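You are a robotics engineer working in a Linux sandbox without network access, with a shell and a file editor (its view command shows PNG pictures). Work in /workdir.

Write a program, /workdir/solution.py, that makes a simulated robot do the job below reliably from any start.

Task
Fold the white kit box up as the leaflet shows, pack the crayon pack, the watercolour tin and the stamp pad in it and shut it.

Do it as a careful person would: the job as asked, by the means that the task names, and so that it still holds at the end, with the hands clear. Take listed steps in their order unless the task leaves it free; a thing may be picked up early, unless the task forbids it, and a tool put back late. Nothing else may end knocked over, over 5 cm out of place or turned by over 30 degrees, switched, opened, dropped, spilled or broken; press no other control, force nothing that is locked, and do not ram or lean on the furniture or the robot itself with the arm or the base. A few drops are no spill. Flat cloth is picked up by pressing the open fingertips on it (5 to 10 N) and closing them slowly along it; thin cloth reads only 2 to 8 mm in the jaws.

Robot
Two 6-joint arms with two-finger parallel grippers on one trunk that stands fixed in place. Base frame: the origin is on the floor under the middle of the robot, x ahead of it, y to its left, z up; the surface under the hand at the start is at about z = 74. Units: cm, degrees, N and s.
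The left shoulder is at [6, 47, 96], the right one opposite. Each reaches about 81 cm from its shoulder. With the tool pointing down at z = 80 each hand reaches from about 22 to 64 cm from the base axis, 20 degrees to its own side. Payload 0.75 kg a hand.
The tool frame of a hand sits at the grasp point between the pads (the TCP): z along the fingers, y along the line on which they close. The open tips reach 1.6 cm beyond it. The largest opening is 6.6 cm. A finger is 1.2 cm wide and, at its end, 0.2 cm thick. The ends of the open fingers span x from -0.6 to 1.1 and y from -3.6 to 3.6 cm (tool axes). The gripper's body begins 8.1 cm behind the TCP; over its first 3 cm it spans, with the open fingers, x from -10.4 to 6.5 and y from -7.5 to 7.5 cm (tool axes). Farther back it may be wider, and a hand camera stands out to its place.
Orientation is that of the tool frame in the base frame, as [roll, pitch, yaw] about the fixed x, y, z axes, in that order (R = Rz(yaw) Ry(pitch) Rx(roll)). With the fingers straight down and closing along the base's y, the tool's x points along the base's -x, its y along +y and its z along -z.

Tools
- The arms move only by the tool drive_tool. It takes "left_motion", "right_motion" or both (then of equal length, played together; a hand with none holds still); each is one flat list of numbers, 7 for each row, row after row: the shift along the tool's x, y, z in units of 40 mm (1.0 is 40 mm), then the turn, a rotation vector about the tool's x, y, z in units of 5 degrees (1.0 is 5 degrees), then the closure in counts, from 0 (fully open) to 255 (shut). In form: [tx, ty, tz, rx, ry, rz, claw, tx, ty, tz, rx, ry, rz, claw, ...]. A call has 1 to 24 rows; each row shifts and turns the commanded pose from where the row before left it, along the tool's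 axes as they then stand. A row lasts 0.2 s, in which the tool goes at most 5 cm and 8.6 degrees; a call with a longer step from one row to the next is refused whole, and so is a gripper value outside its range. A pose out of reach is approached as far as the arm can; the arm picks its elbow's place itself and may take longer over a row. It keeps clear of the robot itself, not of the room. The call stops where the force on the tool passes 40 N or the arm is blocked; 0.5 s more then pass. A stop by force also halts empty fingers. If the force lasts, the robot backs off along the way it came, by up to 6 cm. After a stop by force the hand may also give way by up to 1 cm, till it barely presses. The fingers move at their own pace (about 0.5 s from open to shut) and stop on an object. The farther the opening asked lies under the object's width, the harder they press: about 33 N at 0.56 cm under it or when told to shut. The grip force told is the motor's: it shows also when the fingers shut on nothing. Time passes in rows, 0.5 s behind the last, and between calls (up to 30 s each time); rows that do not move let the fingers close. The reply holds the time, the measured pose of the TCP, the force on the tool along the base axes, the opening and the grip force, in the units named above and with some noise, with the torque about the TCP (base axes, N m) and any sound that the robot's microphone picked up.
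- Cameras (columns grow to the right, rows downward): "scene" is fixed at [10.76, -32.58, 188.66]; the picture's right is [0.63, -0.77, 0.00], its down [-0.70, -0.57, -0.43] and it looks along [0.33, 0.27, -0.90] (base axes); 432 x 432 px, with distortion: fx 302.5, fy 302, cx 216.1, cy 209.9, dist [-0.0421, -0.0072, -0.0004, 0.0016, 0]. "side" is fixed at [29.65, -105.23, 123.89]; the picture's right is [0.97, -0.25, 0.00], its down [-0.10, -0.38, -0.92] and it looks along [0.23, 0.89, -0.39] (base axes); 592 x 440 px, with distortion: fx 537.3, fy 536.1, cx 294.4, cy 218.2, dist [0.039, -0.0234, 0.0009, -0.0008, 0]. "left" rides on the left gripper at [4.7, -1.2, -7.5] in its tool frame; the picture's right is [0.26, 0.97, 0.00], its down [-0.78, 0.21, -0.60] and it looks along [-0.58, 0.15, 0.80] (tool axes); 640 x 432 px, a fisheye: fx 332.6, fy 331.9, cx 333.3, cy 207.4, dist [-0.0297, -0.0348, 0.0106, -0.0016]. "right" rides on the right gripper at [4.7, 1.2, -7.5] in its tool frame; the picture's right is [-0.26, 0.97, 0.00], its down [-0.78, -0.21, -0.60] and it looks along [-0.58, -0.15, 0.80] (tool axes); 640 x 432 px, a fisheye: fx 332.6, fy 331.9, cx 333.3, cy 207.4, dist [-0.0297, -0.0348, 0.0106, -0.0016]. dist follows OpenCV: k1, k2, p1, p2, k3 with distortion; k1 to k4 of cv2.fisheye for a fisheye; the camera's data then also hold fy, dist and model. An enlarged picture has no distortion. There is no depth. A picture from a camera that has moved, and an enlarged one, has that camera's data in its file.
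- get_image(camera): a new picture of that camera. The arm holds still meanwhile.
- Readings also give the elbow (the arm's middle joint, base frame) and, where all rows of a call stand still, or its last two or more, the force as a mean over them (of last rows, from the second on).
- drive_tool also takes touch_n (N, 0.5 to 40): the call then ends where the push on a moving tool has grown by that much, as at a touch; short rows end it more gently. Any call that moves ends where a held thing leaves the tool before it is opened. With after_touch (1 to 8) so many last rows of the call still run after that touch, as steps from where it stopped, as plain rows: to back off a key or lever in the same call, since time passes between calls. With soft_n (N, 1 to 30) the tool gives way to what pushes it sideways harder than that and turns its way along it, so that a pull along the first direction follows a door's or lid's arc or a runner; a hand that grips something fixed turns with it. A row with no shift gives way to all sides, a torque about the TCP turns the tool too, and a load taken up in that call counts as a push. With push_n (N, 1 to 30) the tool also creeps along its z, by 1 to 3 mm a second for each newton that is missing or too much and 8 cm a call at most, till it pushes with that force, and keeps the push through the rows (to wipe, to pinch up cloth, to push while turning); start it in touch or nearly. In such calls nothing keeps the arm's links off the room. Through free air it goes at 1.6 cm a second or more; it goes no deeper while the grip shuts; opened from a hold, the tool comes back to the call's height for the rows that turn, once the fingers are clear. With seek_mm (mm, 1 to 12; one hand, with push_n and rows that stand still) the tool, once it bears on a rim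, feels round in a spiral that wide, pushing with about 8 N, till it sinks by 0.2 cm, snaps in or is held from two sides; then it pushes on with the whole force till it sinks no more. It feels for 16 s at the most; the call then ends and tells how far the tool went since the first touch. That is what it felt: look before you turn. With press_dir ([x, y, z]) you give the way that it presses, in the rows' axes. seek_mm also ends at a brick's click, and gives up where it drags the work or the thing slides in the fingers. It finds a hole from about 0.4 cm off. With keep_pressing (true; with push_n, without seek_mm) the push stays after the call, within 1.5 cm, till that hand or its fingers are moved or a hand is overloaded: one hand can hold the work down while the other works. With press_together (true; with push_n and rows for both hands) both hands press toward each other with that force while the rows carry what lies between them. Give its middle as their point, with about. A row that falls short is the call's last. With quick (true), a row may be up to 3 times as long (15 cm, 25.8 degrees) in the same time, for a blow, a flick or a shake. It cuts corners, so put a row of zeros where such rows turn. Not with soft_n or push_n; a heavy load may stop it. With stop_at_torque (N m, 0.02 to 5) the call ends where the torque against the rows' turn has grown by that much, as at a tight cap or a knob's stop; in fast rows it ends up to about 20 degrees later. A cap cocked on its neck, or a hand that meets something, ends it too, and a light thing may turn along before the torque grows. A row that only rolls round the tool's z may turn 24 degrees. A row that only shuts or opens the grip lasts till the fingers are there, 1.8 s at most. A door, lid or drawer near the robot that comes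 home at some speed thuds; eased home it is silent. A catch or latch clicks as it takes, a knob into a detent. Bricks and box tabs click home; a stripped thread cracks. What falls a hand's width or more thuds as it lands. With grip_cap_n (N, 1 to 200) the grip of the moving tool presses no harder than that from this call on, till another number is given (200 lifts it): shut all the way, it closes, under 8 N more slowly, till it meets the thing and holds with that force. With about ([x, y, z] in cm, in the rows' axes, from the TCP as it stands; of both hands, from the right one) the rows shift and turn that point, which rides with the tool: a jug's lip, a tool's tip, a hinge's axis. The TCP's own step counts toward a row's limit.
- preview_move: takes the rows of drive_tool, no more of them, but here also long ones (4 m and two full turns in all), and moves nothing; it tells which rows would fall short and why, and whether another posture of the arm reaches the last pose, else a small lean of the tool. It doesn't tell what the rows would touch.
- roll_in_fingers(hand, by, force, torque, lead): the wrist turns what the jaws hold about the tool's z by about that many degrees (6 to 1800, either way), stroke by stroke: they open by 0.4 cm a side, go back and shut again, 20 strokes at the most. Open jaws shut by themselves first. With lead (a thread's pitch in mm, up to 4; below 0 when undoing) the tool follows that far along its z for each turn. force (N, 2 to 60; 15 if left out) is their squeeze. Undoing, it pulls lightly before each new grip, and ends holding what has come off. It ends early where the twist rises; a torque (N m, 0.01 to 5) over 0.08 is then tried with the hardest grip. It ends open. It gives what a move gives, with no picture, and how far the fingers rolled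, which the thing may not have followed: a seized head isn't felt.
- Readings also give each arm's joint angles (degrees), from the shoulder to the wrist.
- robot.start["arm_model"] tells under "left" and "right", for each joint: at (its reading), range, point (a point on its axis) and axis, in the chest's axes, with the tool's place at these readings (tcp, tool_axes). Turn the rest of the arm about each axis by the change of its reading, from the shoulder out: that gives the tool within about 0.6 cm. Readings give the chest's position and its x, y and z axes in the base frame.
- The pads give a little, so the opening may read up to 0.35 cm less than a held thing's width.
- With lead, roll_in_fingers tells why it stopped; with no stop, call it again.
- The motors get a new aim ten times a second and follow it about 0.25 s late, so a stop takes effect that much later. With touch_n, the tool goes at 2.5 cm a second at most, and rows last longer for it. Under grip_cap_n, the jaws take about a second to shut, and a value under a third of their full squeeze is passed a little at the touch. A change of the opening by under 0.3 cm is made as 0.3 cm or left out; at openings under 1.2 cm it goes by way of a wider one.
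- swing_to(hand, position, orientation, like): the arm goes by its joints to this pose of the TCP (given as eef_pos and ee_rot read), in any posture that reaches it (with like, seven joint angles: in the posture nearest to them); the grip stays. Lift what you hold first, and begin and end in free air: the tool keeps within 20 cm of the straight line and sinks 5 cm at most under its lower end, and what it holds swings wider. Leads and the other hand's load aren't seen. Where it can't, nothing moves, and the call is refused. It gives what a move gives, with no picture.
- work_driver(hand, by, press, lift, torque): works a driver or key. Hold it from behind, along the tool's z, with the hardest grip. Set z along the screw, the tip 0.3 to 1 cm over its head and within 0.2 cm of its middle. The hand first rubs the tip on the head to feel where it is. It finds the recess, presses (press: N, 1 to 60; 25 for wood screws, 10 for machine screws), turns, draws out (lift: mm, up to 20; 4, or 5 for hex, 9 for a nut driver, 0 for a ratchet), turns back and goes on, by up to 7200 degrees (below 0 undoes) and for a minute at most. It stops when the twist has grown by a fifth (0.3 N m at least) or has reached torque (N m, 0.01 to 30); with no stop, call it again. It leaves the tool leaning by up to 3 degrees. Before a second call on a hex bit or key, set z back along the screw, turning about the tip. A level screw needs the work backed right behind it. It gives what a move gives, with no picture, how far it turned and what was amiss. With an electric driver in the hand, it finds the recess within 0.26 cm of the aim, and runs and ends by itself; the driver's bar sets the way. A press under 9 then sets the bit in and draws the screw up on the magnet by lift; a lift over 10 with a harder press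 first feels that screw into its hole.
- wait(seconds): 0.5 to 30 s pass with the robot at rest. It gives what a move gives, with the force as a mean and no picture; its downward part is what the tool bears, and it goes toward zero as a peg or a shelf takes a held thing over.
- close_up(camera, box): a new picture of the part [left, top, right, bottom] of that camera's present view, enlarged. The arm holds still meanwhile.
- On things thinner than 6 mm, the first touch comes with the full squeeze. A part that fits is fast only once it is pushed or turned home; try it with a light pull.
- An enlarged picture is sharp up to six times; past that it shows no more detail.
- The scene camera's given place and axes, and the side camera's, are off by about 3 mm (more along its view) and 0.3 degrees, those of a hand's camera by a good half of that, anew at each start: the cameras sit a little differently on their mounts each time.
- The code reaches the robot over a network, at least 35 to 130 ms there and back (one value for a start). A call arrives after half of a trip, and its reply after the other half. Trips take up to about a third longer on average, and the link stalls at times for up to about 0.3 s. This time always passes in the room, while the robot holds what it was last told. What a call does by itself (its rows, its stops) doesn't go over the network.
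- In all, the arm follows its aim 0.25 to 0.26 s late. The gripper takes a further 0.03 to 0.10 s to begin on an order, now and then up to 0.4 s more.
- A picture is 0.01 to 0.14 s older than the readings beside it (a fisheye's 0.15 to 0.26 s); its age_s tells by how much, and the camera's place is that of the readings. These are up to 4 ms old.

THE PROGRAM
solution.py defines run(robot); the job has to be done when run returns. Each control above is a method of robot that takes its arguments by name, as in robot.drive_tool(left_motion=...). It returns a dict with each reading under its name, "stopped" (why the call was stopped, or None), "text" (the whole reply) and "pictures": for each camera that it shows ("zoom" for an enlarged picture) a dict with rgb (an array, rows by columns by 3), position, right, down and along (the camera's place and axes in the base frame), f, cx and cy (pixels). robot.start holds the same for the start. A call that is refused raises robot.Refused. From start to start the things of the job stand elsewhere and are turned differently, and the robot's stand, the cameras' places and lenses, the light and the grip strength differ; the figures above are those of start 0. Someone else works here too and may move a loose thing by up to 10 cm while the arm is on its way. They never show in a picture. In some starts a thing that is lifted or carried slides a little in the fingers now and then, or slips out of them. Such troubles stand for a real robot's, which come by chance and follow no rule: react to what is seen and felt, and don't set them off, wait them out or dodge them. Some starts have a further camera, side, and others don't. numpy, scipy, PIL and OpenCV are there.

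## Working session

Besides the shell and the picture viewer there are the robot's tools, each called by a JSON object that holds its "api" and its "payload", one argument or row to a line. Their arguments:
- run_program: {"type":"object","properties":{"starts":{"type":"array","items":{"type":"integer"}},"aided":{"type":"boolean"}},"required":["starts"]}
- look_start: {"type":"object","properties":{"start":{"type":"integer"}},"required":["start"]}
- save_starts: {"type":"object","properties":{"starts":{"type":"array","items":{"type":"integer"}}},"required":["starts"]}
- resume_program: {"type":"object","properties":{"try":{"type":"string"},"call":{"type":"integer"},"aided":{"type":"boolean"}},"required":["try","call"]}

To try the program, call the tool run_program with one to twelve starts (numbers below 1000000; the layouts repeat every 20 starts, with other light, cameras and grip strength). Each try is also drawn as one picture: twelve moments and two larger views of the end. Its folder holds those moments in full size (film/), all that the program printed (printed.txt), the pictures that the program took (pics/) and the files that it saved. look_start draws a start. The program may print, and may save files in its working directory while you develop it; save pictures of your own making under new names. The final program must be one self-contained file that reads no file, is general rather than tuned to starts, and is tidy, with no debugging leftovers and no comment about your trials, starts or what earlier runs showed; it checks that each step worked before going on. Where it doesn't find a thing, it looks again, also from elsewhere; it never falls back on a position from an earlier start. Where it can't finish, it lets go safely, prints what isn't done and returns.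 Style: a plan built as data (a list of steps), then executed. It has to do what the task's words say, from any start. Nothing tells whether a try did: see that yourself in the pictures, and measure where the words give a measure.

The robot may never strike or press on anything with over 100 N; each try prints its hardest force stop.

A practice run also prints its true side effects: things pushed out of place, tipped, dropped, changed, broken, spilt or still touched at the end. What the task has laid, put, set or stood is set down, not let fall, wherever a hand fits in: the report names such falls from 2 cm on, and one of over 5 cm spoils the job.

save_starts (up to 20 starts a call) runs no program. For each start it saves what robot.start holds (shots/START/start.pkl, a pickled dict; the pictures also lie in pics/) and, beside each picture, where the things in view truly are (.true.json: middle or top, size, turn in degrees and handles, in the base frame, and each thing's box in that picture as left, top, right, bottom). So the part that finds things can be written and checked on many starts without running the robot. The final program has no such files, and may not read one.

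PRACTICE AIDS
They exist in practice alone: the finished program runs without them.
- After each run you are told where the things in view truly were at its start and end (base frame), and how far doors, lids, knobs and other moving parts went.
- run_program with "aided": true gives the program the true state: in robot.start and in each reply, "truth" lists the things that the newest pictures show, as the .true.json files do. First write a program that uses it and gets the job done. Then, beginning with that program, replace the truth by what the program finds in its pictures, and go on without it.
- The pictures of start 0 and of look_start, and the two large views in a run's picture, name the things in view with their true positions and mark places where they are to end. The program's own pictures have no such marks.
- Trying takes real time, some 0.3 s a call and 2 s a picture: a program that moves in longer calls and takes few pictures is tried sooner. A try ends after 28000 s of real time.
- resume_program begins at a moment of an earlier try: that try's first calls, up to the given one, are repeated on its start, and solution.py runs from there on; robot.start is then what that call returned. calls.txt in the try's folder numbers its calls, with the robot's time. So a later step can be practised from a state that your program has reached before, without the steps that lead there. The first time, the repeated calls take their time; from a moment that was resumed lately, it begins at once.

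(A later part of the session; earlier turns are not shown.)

```bash
cd /workdir && sed -n 318,462p src/e_steps.py
```

```text
    for skew, wall, hand, face in itertools.product((0, 25, -25), ("near", "far"), HANDS, (1, -1)):
        if box.angles[wall] > 60:
            yield Grip(hand, wall, (12.6 * side_of(wall), 0), 90 + 90 * side_of(wall) + skew, face)


def bring(job, place, tolerance):
    """Slide the box to a place, in as many goes as the arms' reach makes necessary, unless its lid covers the walls."""
    for _ in range(5):
        box = job.box
        if distance_to(box, place) < tolerance or box.lid_angle > 30:
            return
        for share in (1.0, 0.6, 0.35):
            stop = box.toward(box.placed(*place), share).place
            grip = first_easy(handles(box), lambda grip: grip_ease(grip, box, sliding(box, stop)), 0.9)
            if not grip:
                raise Setback("the box has nothing to be taken by")
            if grip_ease(grip, box, sliding(box, stop)) > 0.5:
                break
        job.park([other_hand(grip.hand)])
        job.carry(sliding(job.take([grip], lambda box: sliding(box, stop), opening=3.2), stop))
        job.release([grip.hand])
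        job.park([grip.hand])
        job.see(hands=HANDS)
    raise Setback("the box cannot be brought to its place")


def crease_back(job, tip_at, leave_at):
    """Tip the tray while the back wall is held down, so that the lid comes to stand off the table."""
    def tipping(box):
        return [tipped_back(box.folded(back=0, lid=0, inner=min(box.angles["inner"], 92 - box.angles["top"] - degrees)), degrees)
                for degrees in np.linspace(0, 84, 9)[1:]]

    box = job.take([Grip(LEFT, "inner", (-5, 16.2), -68, -1)],
                   lambda box: sliding(box, tip_at) + tipping(box.placed(*tip_at)), opening=3.2)
    job.carry(sliding(box, tip_at))
    job.hold_down(RIGHT, (0, -13, CARD), aim(60, 55), 10)
    box = job.see()
    box = box.placed(*box.place)
    job.carry(tipping(box))
    job.arms.wait(3)
    job.carry(tipping(box)[-2:3:-1])
    job.park([RIGHT])
    job.carry(tipping(box)[3::-1] + sliding(box.folded(back=13, inner=72), leave_at))
    job.release([LEFT])
    job.box = job.box.folded(inner=52)


def hold_base(job):
    if not job.arms.arm[RIGHT].force:
        job.hold_down(RIGHT, (0, -1, CARD), aim(60, 66, 180), 13)


def raise_front(job, fold_at):
    """Crease the front wall by the handle, while the right hand holds the base down."""
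    def raising(box):
        half, up = box.folded(front=45, inner=48), box.folded(front=87, inner=14)
        return box.until(half, 4) + half.until(up, 4)

    job.park([RIGHT])
    box = job.take([Grip(LEFT, "inner", (4, 16.1), -90, -1)],
                   lambda box: sliding(box, fold_at) + raising(box.placed(*fold_at)), opening=3.2)
    job.carry(sliding(box, fold_at))
    hold_base(job)
    job.carry(raising(job.see()), pace=2.0)
    job.arms.wait(2)
    job.carry(job.box.until(job.box.folded(front=30, inner=78), 4), pace=2.0)
    job.arms.wait(2)
    job.carry([job.box.folded(front=44, inner=48)], pace=2.0)
    job.release([LEFT], depth=5.0)


def rolled(box, front, slope):
    """The box with its front wall at an angle, and the inner wall sloping down from that by so much."""
    return box.folded(front=front, inner=180 + slope - front - box.angles["top"])


def tip_height(job, hand):
    return job.box.local(job.arms.reached(hand).tip)[2]


def rock_inner_wall(job):
    """Press on the inner wall and rock it across the ears; tell whether the side walls have come upright."""
    arms = job.arms
    for _ in range(8):
        arms.bear({LEFT: 16})
        arms.wait(2.5)
        box = job.see(rolled(job.box, job.box.angles["front"], np.interp(tip_height(job, LEFT), [4.5, 7.0], [26, -10])), [LEFT])
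        upright = max(box.angles["near"], box.angles["far"]) > 88 and tip_height(job, LEFT) < 5.7
        stroke = 0.4 if box.angles["front"] > 81 else -0.4
        if upright and box.angles["front"] > 74 or not 4.2 < box.local(arms.reached(LEFT).tip)[1] + stroke < 6.8:
            break
        arms.go(LEFT, arms.pose(LEFT).shifted(box.direction(0, stroke)))
    return upright


def push_inner_wall(job):
    """The left fingertips raise the front wall by the inner wall, and press this down on the ears.

    The ears stand too high as long as the side walls lean out. These right themselves only while the
    inner wall slides across the ears, so it lands on them with the front wall not yet upright.
    """
    arms = job.arms

    def finger(box):
        return tool_at(box.point("inner", 6.0, 18.1, -CARD / 2), aim(box.heading - 108, 44), 0.0, UNDERSIDE)

    def rolling(box):
        slope = sum(box.angles[name] for name in ("front", "top", "inner")) - 180
        stages = [rolled(box, front, max(slope, angle)) for front, angle in ((59, -58), (68, -32), (71, -10))]
        return [finger(box).shifted(-2.5 * box.frame("inner")[0][:, 2]), *map(finger, (box, *stages))]

    for _ in range(4):
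        job.approach({LEFT: rolling})
        arms.go(LEFT, *rolling(job.box)[1:], pace=0.9)
        job.box = job.box.folded(front=75, top=8)
        if rock_inner_wall(job):
            return
        arms.lift([LEFT], 1.5)
        sprung = job.box.folded(front=50, top=5, inner=68, near=80, far=80)
        arms.go(LEFT, *rolling(sprung)[-2::-1], pace=1.5)
        job.see(sprung, [LEFT])
    raise Setback("the inner wall does not go down")


def straddle_wall(job):
    """The right jaws come down over the front wall and fold the inner wall against it.

    They close before they press, or the inner fingertip would slide off the sloping wall.
    """
    arms = job.arms

    def straddle(box, inside, outside, height):
        axes = rot(box.direction(0, 1), -9) @ tool_axes(-Z, box.direction(0, -1))
        return tool_at(box(-5.4, (inside + outside) / 2, height), axes, outside - inside)

    for _ in range(3):
        job.approach({RIGHT: lambda box: [straddle(box, 6.0, 10.9, height) for height in (9, 4, 2)]})
        arms.settle({RIGHT: straddle(job.box, 6.0, 10.9, 6.8)})
        pressing_at, box = tip_height(job, LEFT), job.see(hands=[RIGHT])
        height = np.interp(box.angles["front"], [75, 84], [5.0, 4.5])
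        arms.go(RIGHT, straddle(box, 6.0, 10.9, 6.8), straddle(box, 6.0, 10.9, height), pace=0.5)
        if pressing_at - tip_height(job, LEFT) < 0.6:
            break
        # The left fingertips have sunk, so the box has slid from under them since it was seen.
        arms.lift([RIGHT], 4)
```

```bash
cd /workdir && cat src/d_arms.py
```

```text
# ---------------------------------------------------------------- the arms

STIFFNESS = np.array([0.75, 4.0, 4.2, 2.0, 3.0, 2.0])  # N m for each degree that a joint trails
LOAD_STEP = 4.0  # by how much a pressing force grows in one row
PARKED = {LEFT: tool_at([31, 28, 96], aim(-62, 58), OPEN), RIGHT: tool_at([28, -36, 99], aim(55, 60), OPEN)}
ASIDE = {LEFT: tool_at([40, 47, 101], aim(-70, 48), OPEN), RIGHT: tool_at([38, -48, 103], aim(65, 48), OPEN)}


def other_hand(hand):
    return LEFT if hand == RIGHT else RIGHT


def play_limits(q):
    """How far each joint's aim must lead, moving backward and forward, to overcome its friction."""
    shoulder = np.interp(q[1], [-10, 20, 60], [1.65, 2.35, 2.7])
    return np.array([-0.18, -shoulder, -0.85, -0.2, -0.3, -0.2]), np.array([0.22, 0.0, 0.0, 0.2, 0.2, 0.2])


def track_ease(track):
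    """How well a track of joint angles keeps off the limits and the singular postures; 1 is ample."""
    if track is None:
        return -9.0
    return min(np.minimum(track - JOINT_MIN, JOINT_MAX - track).min() / 10, (np.abs(track[:, 4]).min() - 4) / 18,
               (track[:, 2].min() - ELBOW_BEND - 8) / 15)


def best_posture(hand, way):
    """The ease of a way and the joint angles at its start from which it is easiest."""
    options = [(min(track_ease(follow(hand, way, q)), 1.0) - 0.3 * (q[4] < 0), q) for q in postures(hand, way[0])]
    return max(options, key=lambda option: option[0], default=(-9.0, None))


def way_ease(hand, way, boxes=(), zones=KEEP_OUT):
    """How comfortable a way is, given the box's state at each of its poses; 1 is ample, 0 too tight."""
    ease = best_posture(hand, way)[0]
    if ease > -1:
        ease = min(ease, *(room_gap(hand_points(hand, pose), zones) / 1.5 for pose in way),
                   *(hand_points(hand, pose, BODY_ONLY)[:, 2].min() - TABLE for pose in way),
                   *(hand_gap(hand, pose, box.points(), BODY_ONLY) for pose, box in zip(way, boxes)))
    return ease


class Arm:
    """What is asked of one arm, and what has been sent to get it there."""

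    def __init__(self, hand):
        self.hand = hand
        self.q = np.zeros(6)       # the joint readings that are wanted
        self.opening = OPEN
        self.error = np.zeros(6)   # true joint angles less their readings, as its camera tells
        self.force = 0.0           # the force that the tool is to press down with
        self.load = 0.0            # the part of it that has been taken up
        self.strain = np.zeros(6)  # the wanted angles plus the deflection that gives this load
        self.play = np.zeros(6)
        self.sent = None

    @property
    def pose(self):
        return Pose(*forward(self.hand, self.q + self.error)[:2], self.opening)

    def row(self, q, opening):
        """The row of drive_tool that brings the readings to q in spite of friction and load."""
        q, self.load = np.clip(q, JOINT_MIN + 1, JOINT_MAX - 1), min(self.force, self.load + LOAD_STEP)
        strain = q - jacobian(self.hand, q)[2] * self.load / STIFFNESS if self.load else q
        self.play = np.clip(self.play + 5 * (strain - self.strain), *play_limits(q))
        self.q, self.opening, self.strain = q, opening, strain
        place, axes = forward(self.hand, strain + self.play)[:2]
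        shift, turn = self.sent.R.T @ (place - self.sent.p), to_rotvec(self.sent.R.T @ axes)
        share = min(1.0, 4.9 / (np.linalg.norm(shift) + 1e-9), np.radians(8.5) / (np.linalg.norm(turn) + 1e-9))
        self.sent = self.sent.toward(Pose(place, axes, opening), share)
        return [*(shift * share / 4), *(np.degrees(turn) * share / 5), 255 * (1 - np.clip(opening / OPEN, 0, 1))]


class Arms:
    """Moves the hands through true poses and keeps the robot's latest readings."""

    def __init__(self, robot):
        self.robot, self.readings = robot, robot.start
        self.arm = {hand: Arm(hand) for hand in HANDS}
        self.clicks = 0
        for hand in HANDS:
            self.arm[hand].opening = self.width(hand)
            self.accept_readings(hand)

    def call(self, tool, **arguments):
        try:
            self.readings = getattr(self.robot, tool)(**arguments)
        except self.robot.Refused as refusal:
            raise Setback(f"{tool} was refused: {refusal}") from refusal
        self.clicks += str(self.readings.get("heard")).count("click")
        return self.readings

    def pose(self, hand):
        return self.arm[hand].pose

    def width(self, hand):
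        return self.readings[f"{hand}_width"]

    def read_pose(self, hand):
        axes = Rotation.from_euler("xyz", self.readings[f"{hand}_ee_rot"], degrees=True).as_matrix()
        return Pose(np.array(self.readings[f"{hand}_eef_pos"]), axes, self.width(hand))

    def read_joints(self, hand):
        q = np.delete(self.readings[f"{hand}_joint angles"], 2)
        exact = follow(hand, [self.read_pose(hand)], q) if abs(q[4]) > 8 else None
        return q if exact is None else exact[0]

    def reached(self, hand):
        """The true pose that the readings stand for."""
        return Pose(*forward(hand, self.read_joints(hand) + self.arm[hand].error)[:2], self.width(hand))

    def accept_readings(self, hand):
        """Go on from where the arm is, as the robot does after a stop."""
        arm = self.arm[hand]
        arm.q = arm.strain = self.read_joints(hand)
        arm.sent, arm.play, arm.force, arm.load = self.read_pose(hand), np.zeros(6), 0.0, 0.0

    def accept_posture(self, hand):
        """Near its singular posture the wrist may have turned over; then plan on from the posture it is in."""
        arm, read = self.arm[hand], self.read_joints(hand)
        if np.abs(read - arm.q)[3:].max() > 60:
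            choices = [read + wrap(q - read) for q in postures(hand, Pose(*forward(hand, arm.q)[:2], 0))]
            arm.q = arm.strain = min(choices, key=lambda q: np.abs(q - read).sum(), default=read)

    def play(self, tracks, **options):
        """Send tracks of (joint readings, opening) to one arm or, in step, to both."""
        while any(tracks.values()):
            rows = {f"{hand}_motion": [float(x) for q, opening in track[:24] for x in self.arm[hand].row(q, opening)]
                    for hand, track in tracks.items()}
            reply = self.call("drive_tool", **rows, **options)
            stopped, done = reply["stopped"] or "", 24
            if "held thing left" in stopped:
                # A springy panel gives this report too, so the steps judge by the jaws' width.
                row = re.search(r"row (\d+)", stopped)
                count = len(next(iter(tracks.values())))
                done = min(int(row.group(1)) - 1 if row else 23, count - 1)
                for hand, arm in self.arm.items():
                    arm.sent = self.read_pose(hand)
                    tracks.setdefault(hand, [(arm.q, arm.opening)] * count)
            elif stopped:
                for hand in HANDS:
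                    self.accept_readings(hand)
                raise Setback(stopped.split("(the readings")[0])
            elif "out of reach" in reply["text"]:
                # The call ends with the row that fell short; after a near miss the others still follow.
                short = re.search(r"row (\d+):.*short by ([\d.]+) cm and ([\d.]+) deg", reply["text"])
                if not short or float(short[2]) > 1.2 or float(short[3]) > 9:
                    for hand in tracks:
                        self.accept_readings(hand)
                    raise Setback("a pose is out of reach")
                done = int(short[1])
                for hand in tracks:
                    arm = self.arm[hand]
                    arm.sent = Pose(*forward(hand, self.read_joints(hand) + arm.strain - arm.q + arm.play)[:2], arm.opening)
            tracks = {hand: track[done:] for hand, track in tracks.items()}
        for hand in tracks:
            self.accept_posture(hand)

    def move(self, ways, pace=2.8, **options):
        """Take one hand, or both in step, through lists of poses, `pace` cm in each row."""
        tracks = {hand: [] for hand in ways}
        last = {hand: self.pose(hand) for hand in ways}
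        joints = {hand: self.arm[hand].q + self.arm[hand].error for hand in ways}
        for goals in zip(*ways.values()):
            goals = dict(zip(ways, goals))
            length = max(max(np.linalg.norm(goal.p - last[hand].p) / pace,
                             angle_between(last[hand].R, goal.R) / min(6.0, 3 * pace)) for hand, goal in goals.items())
            count = max(1, int(np.ceil(length - 1e-3)))
            for count in (count, 2 * count, 4 * count):
                legs = {hand: [last[hand].toward(goal, (i + 1) / count) for i in range(count)]
                        for hand, goal in goals.items()}
                angles = {hand: follow(hand, leg, joints[hand]) for hand, leg in legs.items()}
                for hand, q in angles.items():
                    if q is None or (q < JOINT_MIN - 8).any() or (q > JOINT_MAX + 8).any():
                        raise Setback(f"a way is beyond the {hand} arm's joints")
                if max(np.abs(np.diff([joints[hand], *q], axis=0)).max() for hand, q in angles.items()) < 18:
                    break
            for hand, leg in legs.items():
                tracks[hand] += [(q - self.arm[hand].error, pose.opening) for q, pose in zip(angles[hand], leg)]
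                last[hand], joints[hand] = leg[-1], angles[hand][-1]
        self.play(tracks, **options)

    def go(self, hand, *way, **options):
        self.move({hand: way}, **options)

    def settle(self, goals):
        """Bring free hands to their poses, and make good what the readings show to be missing."""
        self.move({hand: [goal] for hand, goal in goals.items()}, pace=2.0)
        missing = {hand: goal.tip - self.reached(hand).tip for hand, goal in goals.items()}
        if max(np.linalg.norm(miss) for miss in missing.values()) > 0.25:
            self.move({hand: [goals[hand].shifted(np.clip(miss, -1, 1))] for hand, miss in missing.items()})

    def jaws(self, hands, opening, **options):
        self.play({hand: [(self.arm[hand].q, opening)] * 2 for hand in hands}, **options)

    def wait(self, seconds):
        self.call("wait", seconds=seconds)

    def bear(self, forces):
        """Press down with these forces from the height at which the tools now stand."""
        ways, rows = {}, 1 + int(max(0, *(force - self.arm[hand].load for hand, force in forces.items())) / LOAD_STEP)
        for hand, force in forces.items():
            self.arm[hand].force = force
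            ways[hand] = [self.pose(hand).shifted(Z * (self.reached(hand).tip - self.pose(hand).tip)[2])] * rows
        self.move(ways)

    def sink(self, forces):
        """Press down with these forces, following the work as far as it gives way."""
        for _ in range(4):
            before = {hand: self.reached(hand).tip[2] for hand in forces}
            self.bear(forces)
            if max(height - self.reached(hand).tip[2] for hand, height in before.items()) < 0.15:
                break

    def press(self, goals, force):
        """Land with the fingertips at the goals and keep pressing down there."""
        self.move({hand: [goal.shifted(Z * 1.5)] for hand, goal in goals.items()})
        self.move({hand: [goal] for hand, goal in goals.items()}, pace=0.8)
        self.sink(dict.fromkeys(goals, force))

    def lift(self, hands, height):
        """Stop pressing and rise straight up."""
        for hand in hands:
            self.arm[hand].force = 0.0
        self.move({hand: [self.reached(hand).opened(self.arm[hand].opening).shifted(Z * up) for up in (0.2, height)]
                   for hand in hands}, pace=2.0)

    def swing(self, hand, q):
        """Go to the joint readings q by swing_to, which also fixes the commanded pose outright."""
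        arm = self.arm[hand]
        place, axes = forward(hand, q)[:2]
        reply = self.call("swing_to", hand=hand, position=place.tolist(), like=np.insert(q, 2, 0).tolist(),
                          orientation=Rotation.from_matrix(axes).as_euler("xyz", degrees=True).tolist())
        self.accept_readings(hand)
        if reply["stopped"]:
            raise Setback(reply["stopped"])
        arm.sent, arm.play = Pose(place, axes, arm.opening), np.clip(q - arm.q, *play_limits(q))

    def free_gap(self, hand, pose, cloud):
        """Room round a travelling hand: to the table, the keep-out zones, the box and the other arm."""
        points = hand_points(hand, pose)
        return min(room_gap(points), points[:, 2].min() - TABLE, hand_gap(hand, pose, cloud),
                   arms_gap({hand: pose, other_hand(hand): self.pose(other_hand(hand))}) - 1.5)

    def travel(self, hand, goal, box, q=None):
        """Go through free air to a pose, by the joints, over the box if need be."""
        arm, cloud = self.arm[hand], box.points()
        if arm.force:
            self.lift([hand], 7)
        start = arm.q + arm.error
        q = best_posture(hand, [goal])[1] if q is None else q
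        if q is None:
            raise Setback("a pose is out of reach")
        if start[4] * q[4] < 0:
            high = PARKED[hand].shifted(Z * 8)
            before, after = postures(hand, high)[::1 if start[4] > 0 else -1]
            before, after = (np.clip(joints, JOINT_MIN + 40, JOINT_MAX - 40) for joints in (before, after))
            self.travel(hand, Pose(*forward(hand, before)[:2], goal.opening), box, before)
            self.swing(hand, after)
            start = arm.q + arm.error
        here = arm.pose
        needed = min(2.5, *(self.free_gap(hand, pose.opened(goal.opening), cloud) - 0.3 for pose in (here, goal)))
        best = (-99, None)
        for rise, back in ((0, 0), (5, 0), (5, 4), (10, 0), (10, 4), (16, 0), (16, 4), (24, 0)):
            top = max(here.p[2], goal.p[2]) + rise
            vias = [follow(hand, [pose.backed(back).shifted(Z * min(top - pose.p[2], rise + 8))], joints)
                    for pose, joints in ((here, start), (goal, q))] if rise else []
            stops = [start, *(via[0] for via in vias if track_ease(via) > 0), q]
            track = np.vstack([np.linspace(a, b, 2 + int(max(
                np.abs(b - a).sum() / 11, np.abs(b - a).max() / 5.5,
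                np.linalg.norm(forward(hand, a)[0] - forward(hand, b)[0]) / 2.6)))[1:] for a, b in zip(stops, stops[1:])])
            gap = min(self.free_gap(hand, Pose(*forward(hand, joints)[:2], goal.opening), cloud) for joints in track[::2])
            best = max(best, (gap, track), key=lambda option: option[0])
            if gap >= needed:
                break
        if best[0] < min(needed, 0.0) - 0.5:
            raise Setback(f"no free way for the {hand} hand")
        self.play({hand: [(joints - arm.error, goal.opening) for joints in best[1]]})

    def park(self, hand, box):
        if np.linalg.norm(self.pose(hand).p - PARKED[hand].p) > 3 or angle_between(self.pose(hand).R, PARKED[hand].R) > 20:
            self.travel(hand, PARKED[hand], box)
            self.swing(hand, self.arm[hand].q)
```

```bash
cd /workdir && cat src/c_vision.py
```

```text
# ---------------------------------------------------------------- the eyes
# A state is projected into all pictures, and edges are looked for across each visible stretch of
# its borders. A beam search picks the edges that agree with each other, and so corrects the state,
# the places of the fixed cameras and the readings of the arms together.

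FIXED_CAMERAS = ("scene", "side")
CAMERAS = (*FIXED_CAMERAS, *HANDS)
SLOTS = {camera: slice(6 * index, 6 * index + 6) for index, camera in enumerate(CAMERAS)}
# Standard deviations. A fixed camera is off by a shift and a turn, an arm by its six joint angles.
LASTING_ERRORS = np.array([0.3, 0.3, 0.45, 0.3, 0.3, 0.3] * 2 + [0.9, 0.6, 0.6, 2.5, 1.2, 2.5] * 2)
PASSING_ERRORS = np.array([0.02, 0.02, 0.02, 0.02, 0.02, 0.02] * 2 + [0.35, 0.4, 0.35, 0.4, 0.5, 0.5] * 2)
STILL_SPREAD = np.array([1.0, 1.0, 0.4, 2.5, 2.5, 3.0] + [6.0 if crease in ("back", "lid") else 4.0 for crease in CREASES])
MOVED_SPREAD = np.array([1.5, 1.5, 0.8, 4.0, 4.0, 5.0] + [0.5 if crease == "top" else 10.0 for crease in CREASES])
RESTING_SPREAD = np.array([9.0, 9.0, 0.08, 0.3, 0.3, 9.0] + [10.0] * len(CREASES))
LATCHED_SPREAD = np.array([9.0] * 6 + [0.5 if crease in LATCHED else 10.0 for crease in CREASES])
TIPPED_SPREAD = np.r_[MOVED_SPREAD[:6], np.zeros(len(CREASES))]
GOODS_SPREAD = np.array([1.2, 1.2, 0.2, 1.5, 1.5, 8.0] + [0.01] * 5)
CLOSE_SPREAD = np.array([0.5, 0.5, 0.15, 1.0, 1.0, 3.0] + [0.01] * 5)
HELD_SPREAD = np.array([1.0, 1.0, 0.8, 8.0, 8.0, 4.0] + [0.01] * 5)
EDGE_NOISE = 0.13
TAP, CHOICES, BEAM = 0.1, 6, 40  # spacing of the samples across a border; edges and hypotheses kept
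WORK_AREA = ([25, -42, TABLE], [65, 48, TABLE])
Fit = namedtuple("Fit", "state errors covariance score seen found")


def ramp(values, low, high):
    return np.clip((values - low) / (high - low), 0, 1)


def normed(vectors):
    return vectors / np.linalg.norm(vectors, axis=-1, keepdims=True)


def twists(axes, points):
    """The motions of one degree about each of some lines, as a turn and the origin's shift."""
    return np.radians(np.hstack([axes, np.cross(points, axes)]))


def free_twists(point):
    return np.vstack([np.eye(3, 6, 3), twists(np.eye(3), point)])


def state_twists(state):
    creases = [(state.frame(name)[0] @ [*panel.axis, 0], state.point(name, *panel.pivot))
               for name, panel in state.shape.panels.items() if panel.parent]
    return np.vstack([free_twists(state.middle), twists(*map(np.array, zip(*creases)))])


def joint_twists(hand, q):
    _, axes, wrist, elbow = forward(hand, q)
    level, forearm = rot(Z, MIRROR[hand] * q[0])[:, 1], unit(wrist - elbow)
    pitch = rot(forearm, MIRROR[hand] * q[3]) @ level
    return twists(np.array([Z * MIRROR[hand], level, level, forearm * MIRROR[hand], pitch, axes[:, 2] * MIRROR[hand]]),
                  np.array([SHOULDER[hand], SHOULDER[hand], elbow, wrist, wrist, wrist]))


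def robot_solids(arms):
    """Points that span the convex parts of the robot, with some margin."""
    cube = corners(*[[-1, 1]] * 3)
    solids = [np.vstack([along(a, b, 10.0) for a, b in itertools.combinations(corners(*zip(*STAND)), 2)])]
    for hand in HANDS:
        pose, (wrist, elbow) = arms.reached(hand), forward(hand, arms.read_joints(hand))[2:]
        solids += [(part.points[::3, None] + 0.35 * cube).reshape(-1, 3) @ pose.R.T + pose.p
                   for part in hand_solids(hand, round(pose.opening * 4) / 4)]
        for a, b, radius in ((wrist, elbow, 3.5), (elbow, SHOULDER[hand], 4.5), (SHOULDER[hand], SHOULDER[hand] - Z * 9, 8)):
            solids.append((along(a, b, 8.0)[:, None] + radius * cube).reshape(-1, 3))
    return solids


def pixels(picture, local):
    """Where points, given in a camera's own axes, lie in its picture."""
    if picture.get("model") == "fisheye":
        radius = np.hypot(local[..., 0], local[..., 1]) + 1e-9
        angle = np.minimum(np.arctan2(radius, local[..., 2]), 1.5)
        scale = angle * np.polyval([*picture["dist"][::-1], 1], angle ** 2) / radius
    else:
        scale = 1 / np.maximum(local[..., 2], 1.0)
    return local[..., :2] * scale[..., None] * [picture["f"], picture.get("fy", picture["f"])] + [picture["cx"], picture["cy"]]


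def camera_axes(picture):
    return np.column_stack([picture[axis] for axis in ("right", "down", "along")])


class View:
    """One picture, and the place of its camera."""

    def __init__(self, camera, picture, white, arms, errors):
        self.camera, self.picture = camera, picture
        if camera in HANDS:
            self.q, self.tool = arms.read_joints(camera), arms.read_pose(camera)
        self.locate(errors)
        self.rgb = (cv2.GaussianBlur(picture["rgb"].astype(np.float32), (0, 0), 0.7) + 8) / np.float32(white + 8)
        self.light = np.log(self.rgb.mean(2))
        self.blue = cv2.GaussianBlur(np.log(self.rgb[..., 2] / self.rgb[..., 0]), (0, 0), 0.8)
        near_robot = np.zeros(self.light.shape, np.uint8)
        for points in robot_solids(arms):
            points = points[(points - self.position) @ self.axes[:, 2] > 1]
            if len(points):
                cv2.fillConvexPoly(near_robot, cv2.convexHull(np.int32(self.pixels(points))), 1)
        dark = (self.light < -2.4) | (near_robot > 0) & (self.light < np.where(np.abs(self.blue) < 0.13, -0.65, -1.7))
        dark = cv2.morphologyEx(np.uint8(dark), cv2.MORPH_OPEN, np.ones((5, 5)))
        self.clear = 1 - np.float32(cv2.dilate(dark, np.ones((7, 7))))

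    def locate(self, errors):
        error, place, axes = errors[SLOTS[self.camera]], np.array(self.picture["position"]), camera_axes(self.picture)
        if self.camera in HANDS:
            true = Pose(*forward(self.camera, self.q + error)[:2], 0)
            turn = true.R @ self.tool.R.T
            self.position, self.axes = true.p + turn @ (place - self.tool.p), turn @ axes
            self.twists = joint_twists(self.camera, self.q + error)
        else:
            self.position, self.axes = place + error[:3], from_rotvec(np.radians(error[3:])) @ axes
            self.twists = free_twists(self.position)

    def pixels(self, points):
        return pixels(self.picture, (points - self.position) @ self.axes)

    def look_for(self, hue, box):
        """Map what darkens at the thing's edge, what lies around it (1, the table; -1, other things), what
        looks like it and what is in the clear. Card has no hue; the box may hide a thing that has one."""
        self.screen = hue and box
        if hue is None:
            likeness = ramp(self.light, -0.9, -0.5) * ramp(np.abs(self.blue), 0.16, 0.08)
            maps = self.light, ramp(self.blue, 0.05, 0.2) - ramp(self.blue, -0.25, -0.4), likeness, self.clear
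        else:
            hsv = cv2.cvtColor(self.rgb, cv2.COLOR_RGB2HSV)
            likeness = ramp(hsv[..., 1], 0.38, 0.52) * ramp(np.abs(wrap(hsv[..., 0] - hue)), 20, 10) * (self.light > -2.6)
            labels = np.zeros(likeness.shape, np.float32)
            for patch in cv2.findContours(np.uint8(likeness > 0.5), cv2.RETR_EXTERNAL, cv2.CHAIN_APPROX_SIMPLE)[0]:
                cv2.fillConvexPoly(labels, cv2.convexHull(patch), 1)
            likeness = np.maximum(likeness, labels)
            maps = likeness / 2, 1 - likeness, likeness, np.maximum(self.clear, cv2.dilate(likeness, np.ones((5, 5))))
        self.maps = np.float32(np.dstack(maps))

    def sample(self, points):
        spots = np.float32(self.pixels(points)).reshape(-1, points.shape[-2], 2)
        return np.moveaxis(cv2.remap(self.maps, spots, None, cv2.INTER_LINEAR).reshape(*points.shape[:-1], 4), -1, 0)


def first_hits(state, eye, points):
    """For each panel, where the rays from an eye to some points meet it, as shares of their lengths."""
    axes, origins = map(np.array, zip(*map(state.frame, state.shape.names)))
    eyes, rays = np.einsum("pi,pij->pj", eye - origins, axes)[:, None], (points.reshape(-1, 3) - eye) @ axes
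    shares = -eyes[..., 2] / (rays[..., 2] + 1e-9)
    met = state.shape.contain(eyes + shares[..., None] * rays) & (shares > 0)
    return np.where(met, shares, np.inf).reshape(-1, *points.shape[:-1])


Borders = namedtuple("Borders", "owner points across face visible backed")


def visible_borders(state, view, whole=False):
    """The stretches of a state's borders that show as edges in a view."""
    shape = state.shape
    axes, origins = (np.array(part)[shape.owner] for part in zip(*map(state.frame, shape.names)))
    points = shape.stretches @ axes.transpose(0, 2, 1) + origins[:, None]
    outward, normal = np.einsum("sij,sj->si", axes, shape.outward), axes[:, :, 2]
    sight, tangent = normed(points[:, 2] - view.position), normed(points[:, -1] - points[:, 0])
    across = normed(np.cross(tangent, sight))
    across *= np.sign((across * outward).sum(1))[:, None]
    others = (np.arange(len(shape.names))[:, None] != shape.owner)[..., None]
    hidden = ((first_hits(state, view.position, points - 0.2 * outward[:, None]) < 1) & others).any(0)
    if view.screen:
        hidden |= (first_hits(view.screen, view.position, points - 0.5 * Z - 2.5 * sight[:, None]) < 1).any(0)
    beyond = np.where(others, first_hits(state, view.position, points + 0.25 * across[:, None]), np.inf)
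    folded_on = (np.isfinite(beyond) & shape.joined[..., None]).any(0)
    spots, size = view.pixels(points), view.light.shape[::-1]
    visible = ~hidden & ~folded_on & (beyond.min(0) > 0.99) & (whole | ((spots > -40) & (spots < np.add(size, 40))).all(-1))
    keep = (visible.sum(1) >= 2) & (np.abs((tangent * sight).sum(1)) < 0.93)
    # The visible face ends this far from the middle of the card; a negative value leaves the cut in view.
    face = -np.sign((normal * sight).sum(1)) * (normal * across).sum(1)
    face = shape.thickness / 2 * np.where(shape.joined.any(0), 1, face)
    return Borders(*(part[keep] for part in (shape.owner, points, across, face, visible, np.isfinite(beyond).any(0))))


def edge_evidence(borders, view, reach):
    """How much speaks for each stretch's edge at each offset across it, and how much of the stretch is in the clear."""
    taps = round(reach / TAP) + 8
    offsets = np.abs(borders.face)[:, None] + TAP * np.arange(-taps, taps + 1)
    light, around, _, clear = view.sample(borders.points[:, :, None] + (offsets[..., None] * borders.across[:, None])[:, None])

    def shifted(values, by):
        return np.roll(values, -by, -1)

    outside, foreign = np.maximum(around, 0), np.maximum(-around, 0)
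    slope = shifted(light, 1) - shifted(light, -1)
    cut = np.round((borders.face - np.abs(borders.face)) / TAP).astype(int)
    falling = np.take_along_axis(-slope, (np.arange(2 * taps + 1) + cut[:, None])[:, None], -1)
    falling, rising = (np.maximum(step - 0.02, 0) / (np.abs(step) + 0.12) for step in (falling, slope))
    parting = np.clip(shifted(outside, 2) - shifted(outside, -2), 0, 1)
    strength = np.where(borders.backed[..., None], np.where(cut[:, None, None] < 0, 0.6, 0.75) * (falling + rising),
                        0.65 * falling * (1 - shifted(outside, -4)) + 0.55 * parting)
    clear = clear * borders.visible[..., None]
    strength = (strength * (1 - np.minimum(shifted(foreign, -4), shifted(foreign, -7))) - 0.15) * clear
    slants = [sum(shifted(strength[:, row], round(slant * (row - 2) / 2)) for row in range(5)) - 0.06 * abs(slant)
              for slant in range(-4, 5)]
    return 1.5 * np.max(slants, 0)[:, 8:-8], clear[..., taps].mean(1)


def beam_search(rows, offsets, gains, mean, covariance):
    """The change that best explains the clues. Each has a row that tells how a change moves it, and
    some offsets at which it may lie, with what speaks for each."""
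    noises = EDGE_NOISE ** 2 + (0.1 * offsets) ** 2
    means, covariances, scores = mean[None], covariance[None], np.zeros(1)
    for i in np.argsort(-gains[:, 0])[:np.sum(gains[:, 0] > 0.5)]:
        leverage = covariances @ rows[i]
        variance = (leverage @ rows[i])[:, None] + noises[i]
        surprise = offsets[i] - (means @ rows[i])[:, None]
        matched = gains[i] - (surprise ** 2 / variance + np.log(variance / EDGE_NOISE ** 2)) / 2
        foretold = ((matched > 0) & (variance < 2 * noises[i])).any(1)
        options = scores[:, None] + np.c_[matched, np.where(foretold, -np.inf, 0)]
        best = np.argsort(-options, None)[:BEAM]
        parent, choice = np.unravel_index(best[options.flat[best] > options.max() - 12], options.shape)
        gain = leverage[parent] * np.c_[1 / variance, 0 * scores][parent, choice, None]
        means = means[parent] + gain * np.c_[surprise, 0 * scores][parent, choice, None]
        covariances, scores = covariances[parent] - gain[:, :, None] * leverage[parent, None], options[parent, choice]
    return means[0], covariances[0]


def motion_rows(state, owners, points, directions, camera=None, camera_twists=None):
    """How the state's changes and a camera's errors move points on panels along directions."""
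    lines = np.hstack([np.cross(points, directions), directions])
    moved = np.hstack([np.ones((len(owners), 6)), state.shape.carried[owners]])
    errors = np.zeros((len(owners), len(LASTING_ERRORS)))
    if camera:
        errors[:, SLOTS[camera]] = -lines @ camera_twists.T
    return np.hstack([lines @ state_twists(state).T * moved, errors])


def edge_clues(state, view, reach):
    borders = visible_borders(state, view)
    if len(borders.owner):
        evidence = edge_evidence(borders, view, reach)[0]
        peaks = np.where(evidence >= cv2.dilate(evidence, np.ones((1, 5))), evidence, 0)
        taps = np.argsort(-peaks, 1)[:, :CHOICES]
        yield (motion_rows(state, borders.owner, borders.points[:, 2], borders.across, view.camera, view.twists),
               TAP * (taps - evidence.shape[1] // 2), np.take_along_axis(peaks, taps, 1))


def contact_clues(rows, gaps, gain):
    return rows, np.repeat(gaps[:, None], CHOICES, 1), np.outer(np.full(len(gaps), gain), np.eye(CHOICES)[0])


def table_clues(state):
    """The corners of the base may well lie on the table, where they are close to it."""
    points = np.array([state(*corner) for corner in state.shape.panels["base"].outline])
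    return contact_clues(motion_rows(state, [0] * 4, points, np.tile(Z, (4, 1))), TABLE + state.shape.thickness / 2 - points[:, 2], 3.0)


def grip_clues(state, grip, q):
    """A pinched panel lies along the pads."""
    place, axes = forward(grip.hand, q)[:2]
    points, normal = place + np.array([[-2, 0, 1], [2, 0, 1], [0, 0, -1.5]]) @ axes.T, state.frame(grip.panel)[0][:, 2]
    rows = motion_rows(state, [state.shape.names.index(grip.panel)] * 3, points, np.tile(normal, (3, 1)),
                       grip.hand, joint_twists(grip.hand, q))
    return contact_clues(rows, state.local(points, grip.panel)[:, 2], 5.0)


def fit(start, errors, covariance, views, contacts):
    """Fit a state and the errors of cameras and arms to the views, given the covariance of both."""
    state, now, count = start, errors, len(covariance) - len(errors)
    for reach in (3.5, 1.0):
        clues = contacts(state, now)
        for view in views:
            view.locate(now)
            clues += edge_clues(state, view, reach)
        if not clues:
            return Fit(start, errors, covariance, -np.inf, *np.zeros((2, len(start.shape.names))))
        change, spread = beam_search(*map(np.concatenate, zip(*clues)), np.r_[state.change_to(start), errors - now], covariance)
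        state, now = state.changed(change[:count]), now + change[count:]
    tallies = np.zeros((3, len(state.shape.names)))
    for view in views:
        view.locate(now)
        borders = visible_borders(state, view)
        if len(borders.owner):
            evidence, clear = edge_evidence(borders, view, 2 * TAP)
            support, weight = np.maximum(evidence.max(1), 0), clear * np.where(borders.backed.any(1), 0.4, 1)
            for tally, values in zip(tallies, (support - 2.0 * weight, weight, weight * (support > 1.2 * clear))):
                np.add.at(tally, borders.owner, values)
    return Fit(state, now, spread, tallies[0].sum(), *tallies[1:])


def wanting(result, share, panels=slice(None)):
    """Whether less than this share of the borders in plain view has been found in the pictures."""
    return result.found[panels].sum() < share * result.seen[panels].sum() - 0.5


def likely_places(state, views, middles, headings, count=3):
    """The state moved to those of the given places and headings where it best covers what looks like it."""
    found = []
    for heading in headings:
        turned, scores = state.turned(Z, heading - state.heading, state.middle), 0
        shifts = np.c_[middles - state.middle[:2], np.zeros(len(middles))][:, None]
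        inside = turned.points()
        for view in views:
            borders = visible_borders(turned, view, whole=True)
            around = (borders.points[:, 2] + 1.3 * borders.across)[~borders.backed.any(1)]
            scores += view.sample(inside[::len(inside) // 60] + shifts)[2].mean(1) - view.sample(around + shifts)[2].mean(1)
        found.append((scores.max(), turned.changed(np.r_[shifts[scores.argmax(), 0], np.zeros(len(state.angles) + 3)])))
    return [place for _, place in sorted(found, key=lambda option: -option[0])[:count]]


def grid(low, high, spacing):
    return corners(*(along(a, b, spacing) for a, b in zip(low[:2], high)), [0])[:, :2]


class Eyes:
    """Takes the pictures, and keeps what they have told of the cameras and of the arms."""

    def __init__(self, arms):
        self.arms = arms
        self.fixed = {camera: picture for camera, picture in arms.robot.start["pictures"].items() if camera in FIXED_CAMERAS}
        self.white, self.box = {}, FLAT
        self.errors, self.covariance = np.zeros(len(LASTING_ERRORS)), np.diag(LASTING_ERRORS ** 2)

    def view(self, camera, points, hue):
        if camera in HANDS:
            reply = self.arms.robot.get_image(camera=camera)
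        else:
            whole = self.fixed[camera]
            spots = pixels(whole, (points[:, None] + corners(*[[-4, 4]] * 3) - whole["position"]) @ camera_axes(whole))
            window = np.clip([spots.min((0, 1)), spots.max((0, 1))], 0, whole["rgb"].shape[1::-1])
            reply = self.arms.robot.close_up(camera=camera, box=np.int32(window).ravel().tolist())
        picture = next(iter(reply["pictures"].values()))
        if camera not in self.white:
            colours = picture["rgb"].reshape(-1, 3)
            self.white[camera] = np.median(colours[colours.sum(1) >= np.percentile(colours.sum(1), 80)], 0)
        view = View(camera, picture, self.white[camera], self.arms, self.errors)
        view.look_for(hue, self.box)
        return view

    def views(self, points, hands, hue=None):
        """With one fixed camera alone, both hands' cameras have to give the depth."""
        return [self.view(camera, points, hue) for camera in (*self.fixed, *(hands if len(self.fixed) > 1 else HANDS))]

    def fit(self, start, spread, views, contacts=lambda state, errors: []):
        covariance = np.diag(np.r_[spread, PASSING_ERRORS] ** 2)
        covariance[len(spread):, len(spread):] += self.covariance
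        return fit(start, self.errors, covariance, views, contacts)

    def learn(self, result):
        """Keep the lasting part of the fitted errors, and tell the arms all of theirs."""
        count = len(self.errors)
        prior = self.covariance + np.diag(PASSING_ERRORS ** 2)
        gain = self.covariance @ np.linalg.inv(prior)
        self.errors = self.errors + gain @ (result.errors - self.errors)
        self.covariance = self.covariance - gain @ (prior - result.covariance[-count:, -count:]) @ gain.T
        self.covariance += np.diag(LASTING_ERRORS / 40) ** 2
        for hand in HANDS:
            self.arms.arm[hand].error = result.errors[SLOTS[hand]]

    def fit_box(self, expected, spread, views, grips, lost):
        """The best fit; where parts of it find no edges, other places and angles are tried as well."""
        def contacts(state, errors):
            return [table_clues(state), *(grip_clues(state, grip, self.arms.read_joints(grip.hand) + errors[SLOTS[grip.hand]])
                                          for grip in grips)]

        def better(starts, spread=spread):
            return max([best, *(self.fit(start, spread, views, contacts) for start in starts)], key=merit)

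        def merit(result):
            return result.score - 2.5 * np.log1p((expected.change_to(result.state) / spread) ** 2).sum()

        def swung():
            return (best.state.folded(back=back, lid=lid) for back in (15, 40, 65, 90) for lid in (10, 35, 60, 90))

        best = self.fit(expected, spread, views, contacts)
        if lost or wanting(best, 0.7):
            middles = grid(*(WORK_AREA if lost else (expected.middle - 13.5, expected.middle + 13.5)), 1.5)
            headings = expected.heading + (np.arange(-180, 180, 6) if lost else np.arange(-42, 43, 6))
            best = better(likely_places(expected, views[:len(self.fixed)], middles, headings))
        if expected.angles["back"] > 60 and expected.latched:
            best = better(map(expected.folded, (LEANING, AJAR, SHUT)))
        if expected.latched and wanting(best, 0.75, BLANK.carried[:, CREASES.index("back")]):
            best = better(swung())
        if wanting(best, 0.8):
            best = better((tipped_back(best.state, by) for by in (-15, 0, 15, 30)), np.maximum(spread, TIPPED_SPREAD))
        for index, crease in enumerate(CREASES):
            if spread[6 + index] > 1 and wanting(best, 0.65, BLANK.carried[:, index]):
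                best = better(best.state.folded({crease: angle}) for angle in range(0, 125, 18))
        return best

    def find_box(self, expected, hands=(), grips=(), lost=False):
        """The box's state near the one expected, or anywhere if it is lost; None if nothing fits."""
        spread = np.minimum(STILL_SPREAD + 0.3 * np.abs(self.box.change_to(expected)), MOVED_SPREAD)
        if expected.latched:
            expected, spread = expected.folded(LATCHED), np.minimum(spread, LATCHED_SPREAD)
        if not grips and expected.tilt < 4:
            expected, spread = expected.placed(*expected.place), np.minimum(spread, RESTING_SPREAD)
        views = self.views(corners(*zip(*WORK_AREA)) if lost else expected.points(), hands)
        best = self.fit_box(expected, spread, views, grips, lost)
        self.last = best, views
        if wanting(best, 0.6) or best.found.sum() < 10:
            return None
        self.learn(best)
        # An angle that the pictures hardly tell keeps its value, so that it cannot creep from look to look.
        change, doubt = expected.change_to(best.state), np.sqrt(np.diag(best.covariance))[:len(spread)]
        change[6:] *= (np.abs(change) > 2 * doubt ** 2 / spread)[6:]
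        self.box = expected.changed(change)
        return self.box

    def find_goods(self, goods, expected=None, spread=GOODS_SPREAD):
        """The state of one of the goods, near the one expected or anywhere on the table; None if nothing fits."""
        views = self.views(expected.points() if expected else corners(*zip(*WORK_AREA)), [LEFT], goods.hue)
        starts = [expected] if expected else likely_places(
            block(goods).placed(0, 0, 0, 0.3), views, grid(*WORK_AREA, 1.5), np.arange(-180, 0, 15))
        best = max((self.fit(start, spread, views) for start in starts), key=lambda result: result.score)
        self.last = best, views
        if wanting(best, 0.6 if expected else 0.45) or best.found.sum() < 4:
            return None
        if expected:
            self.learn(best)
        return best.state
```

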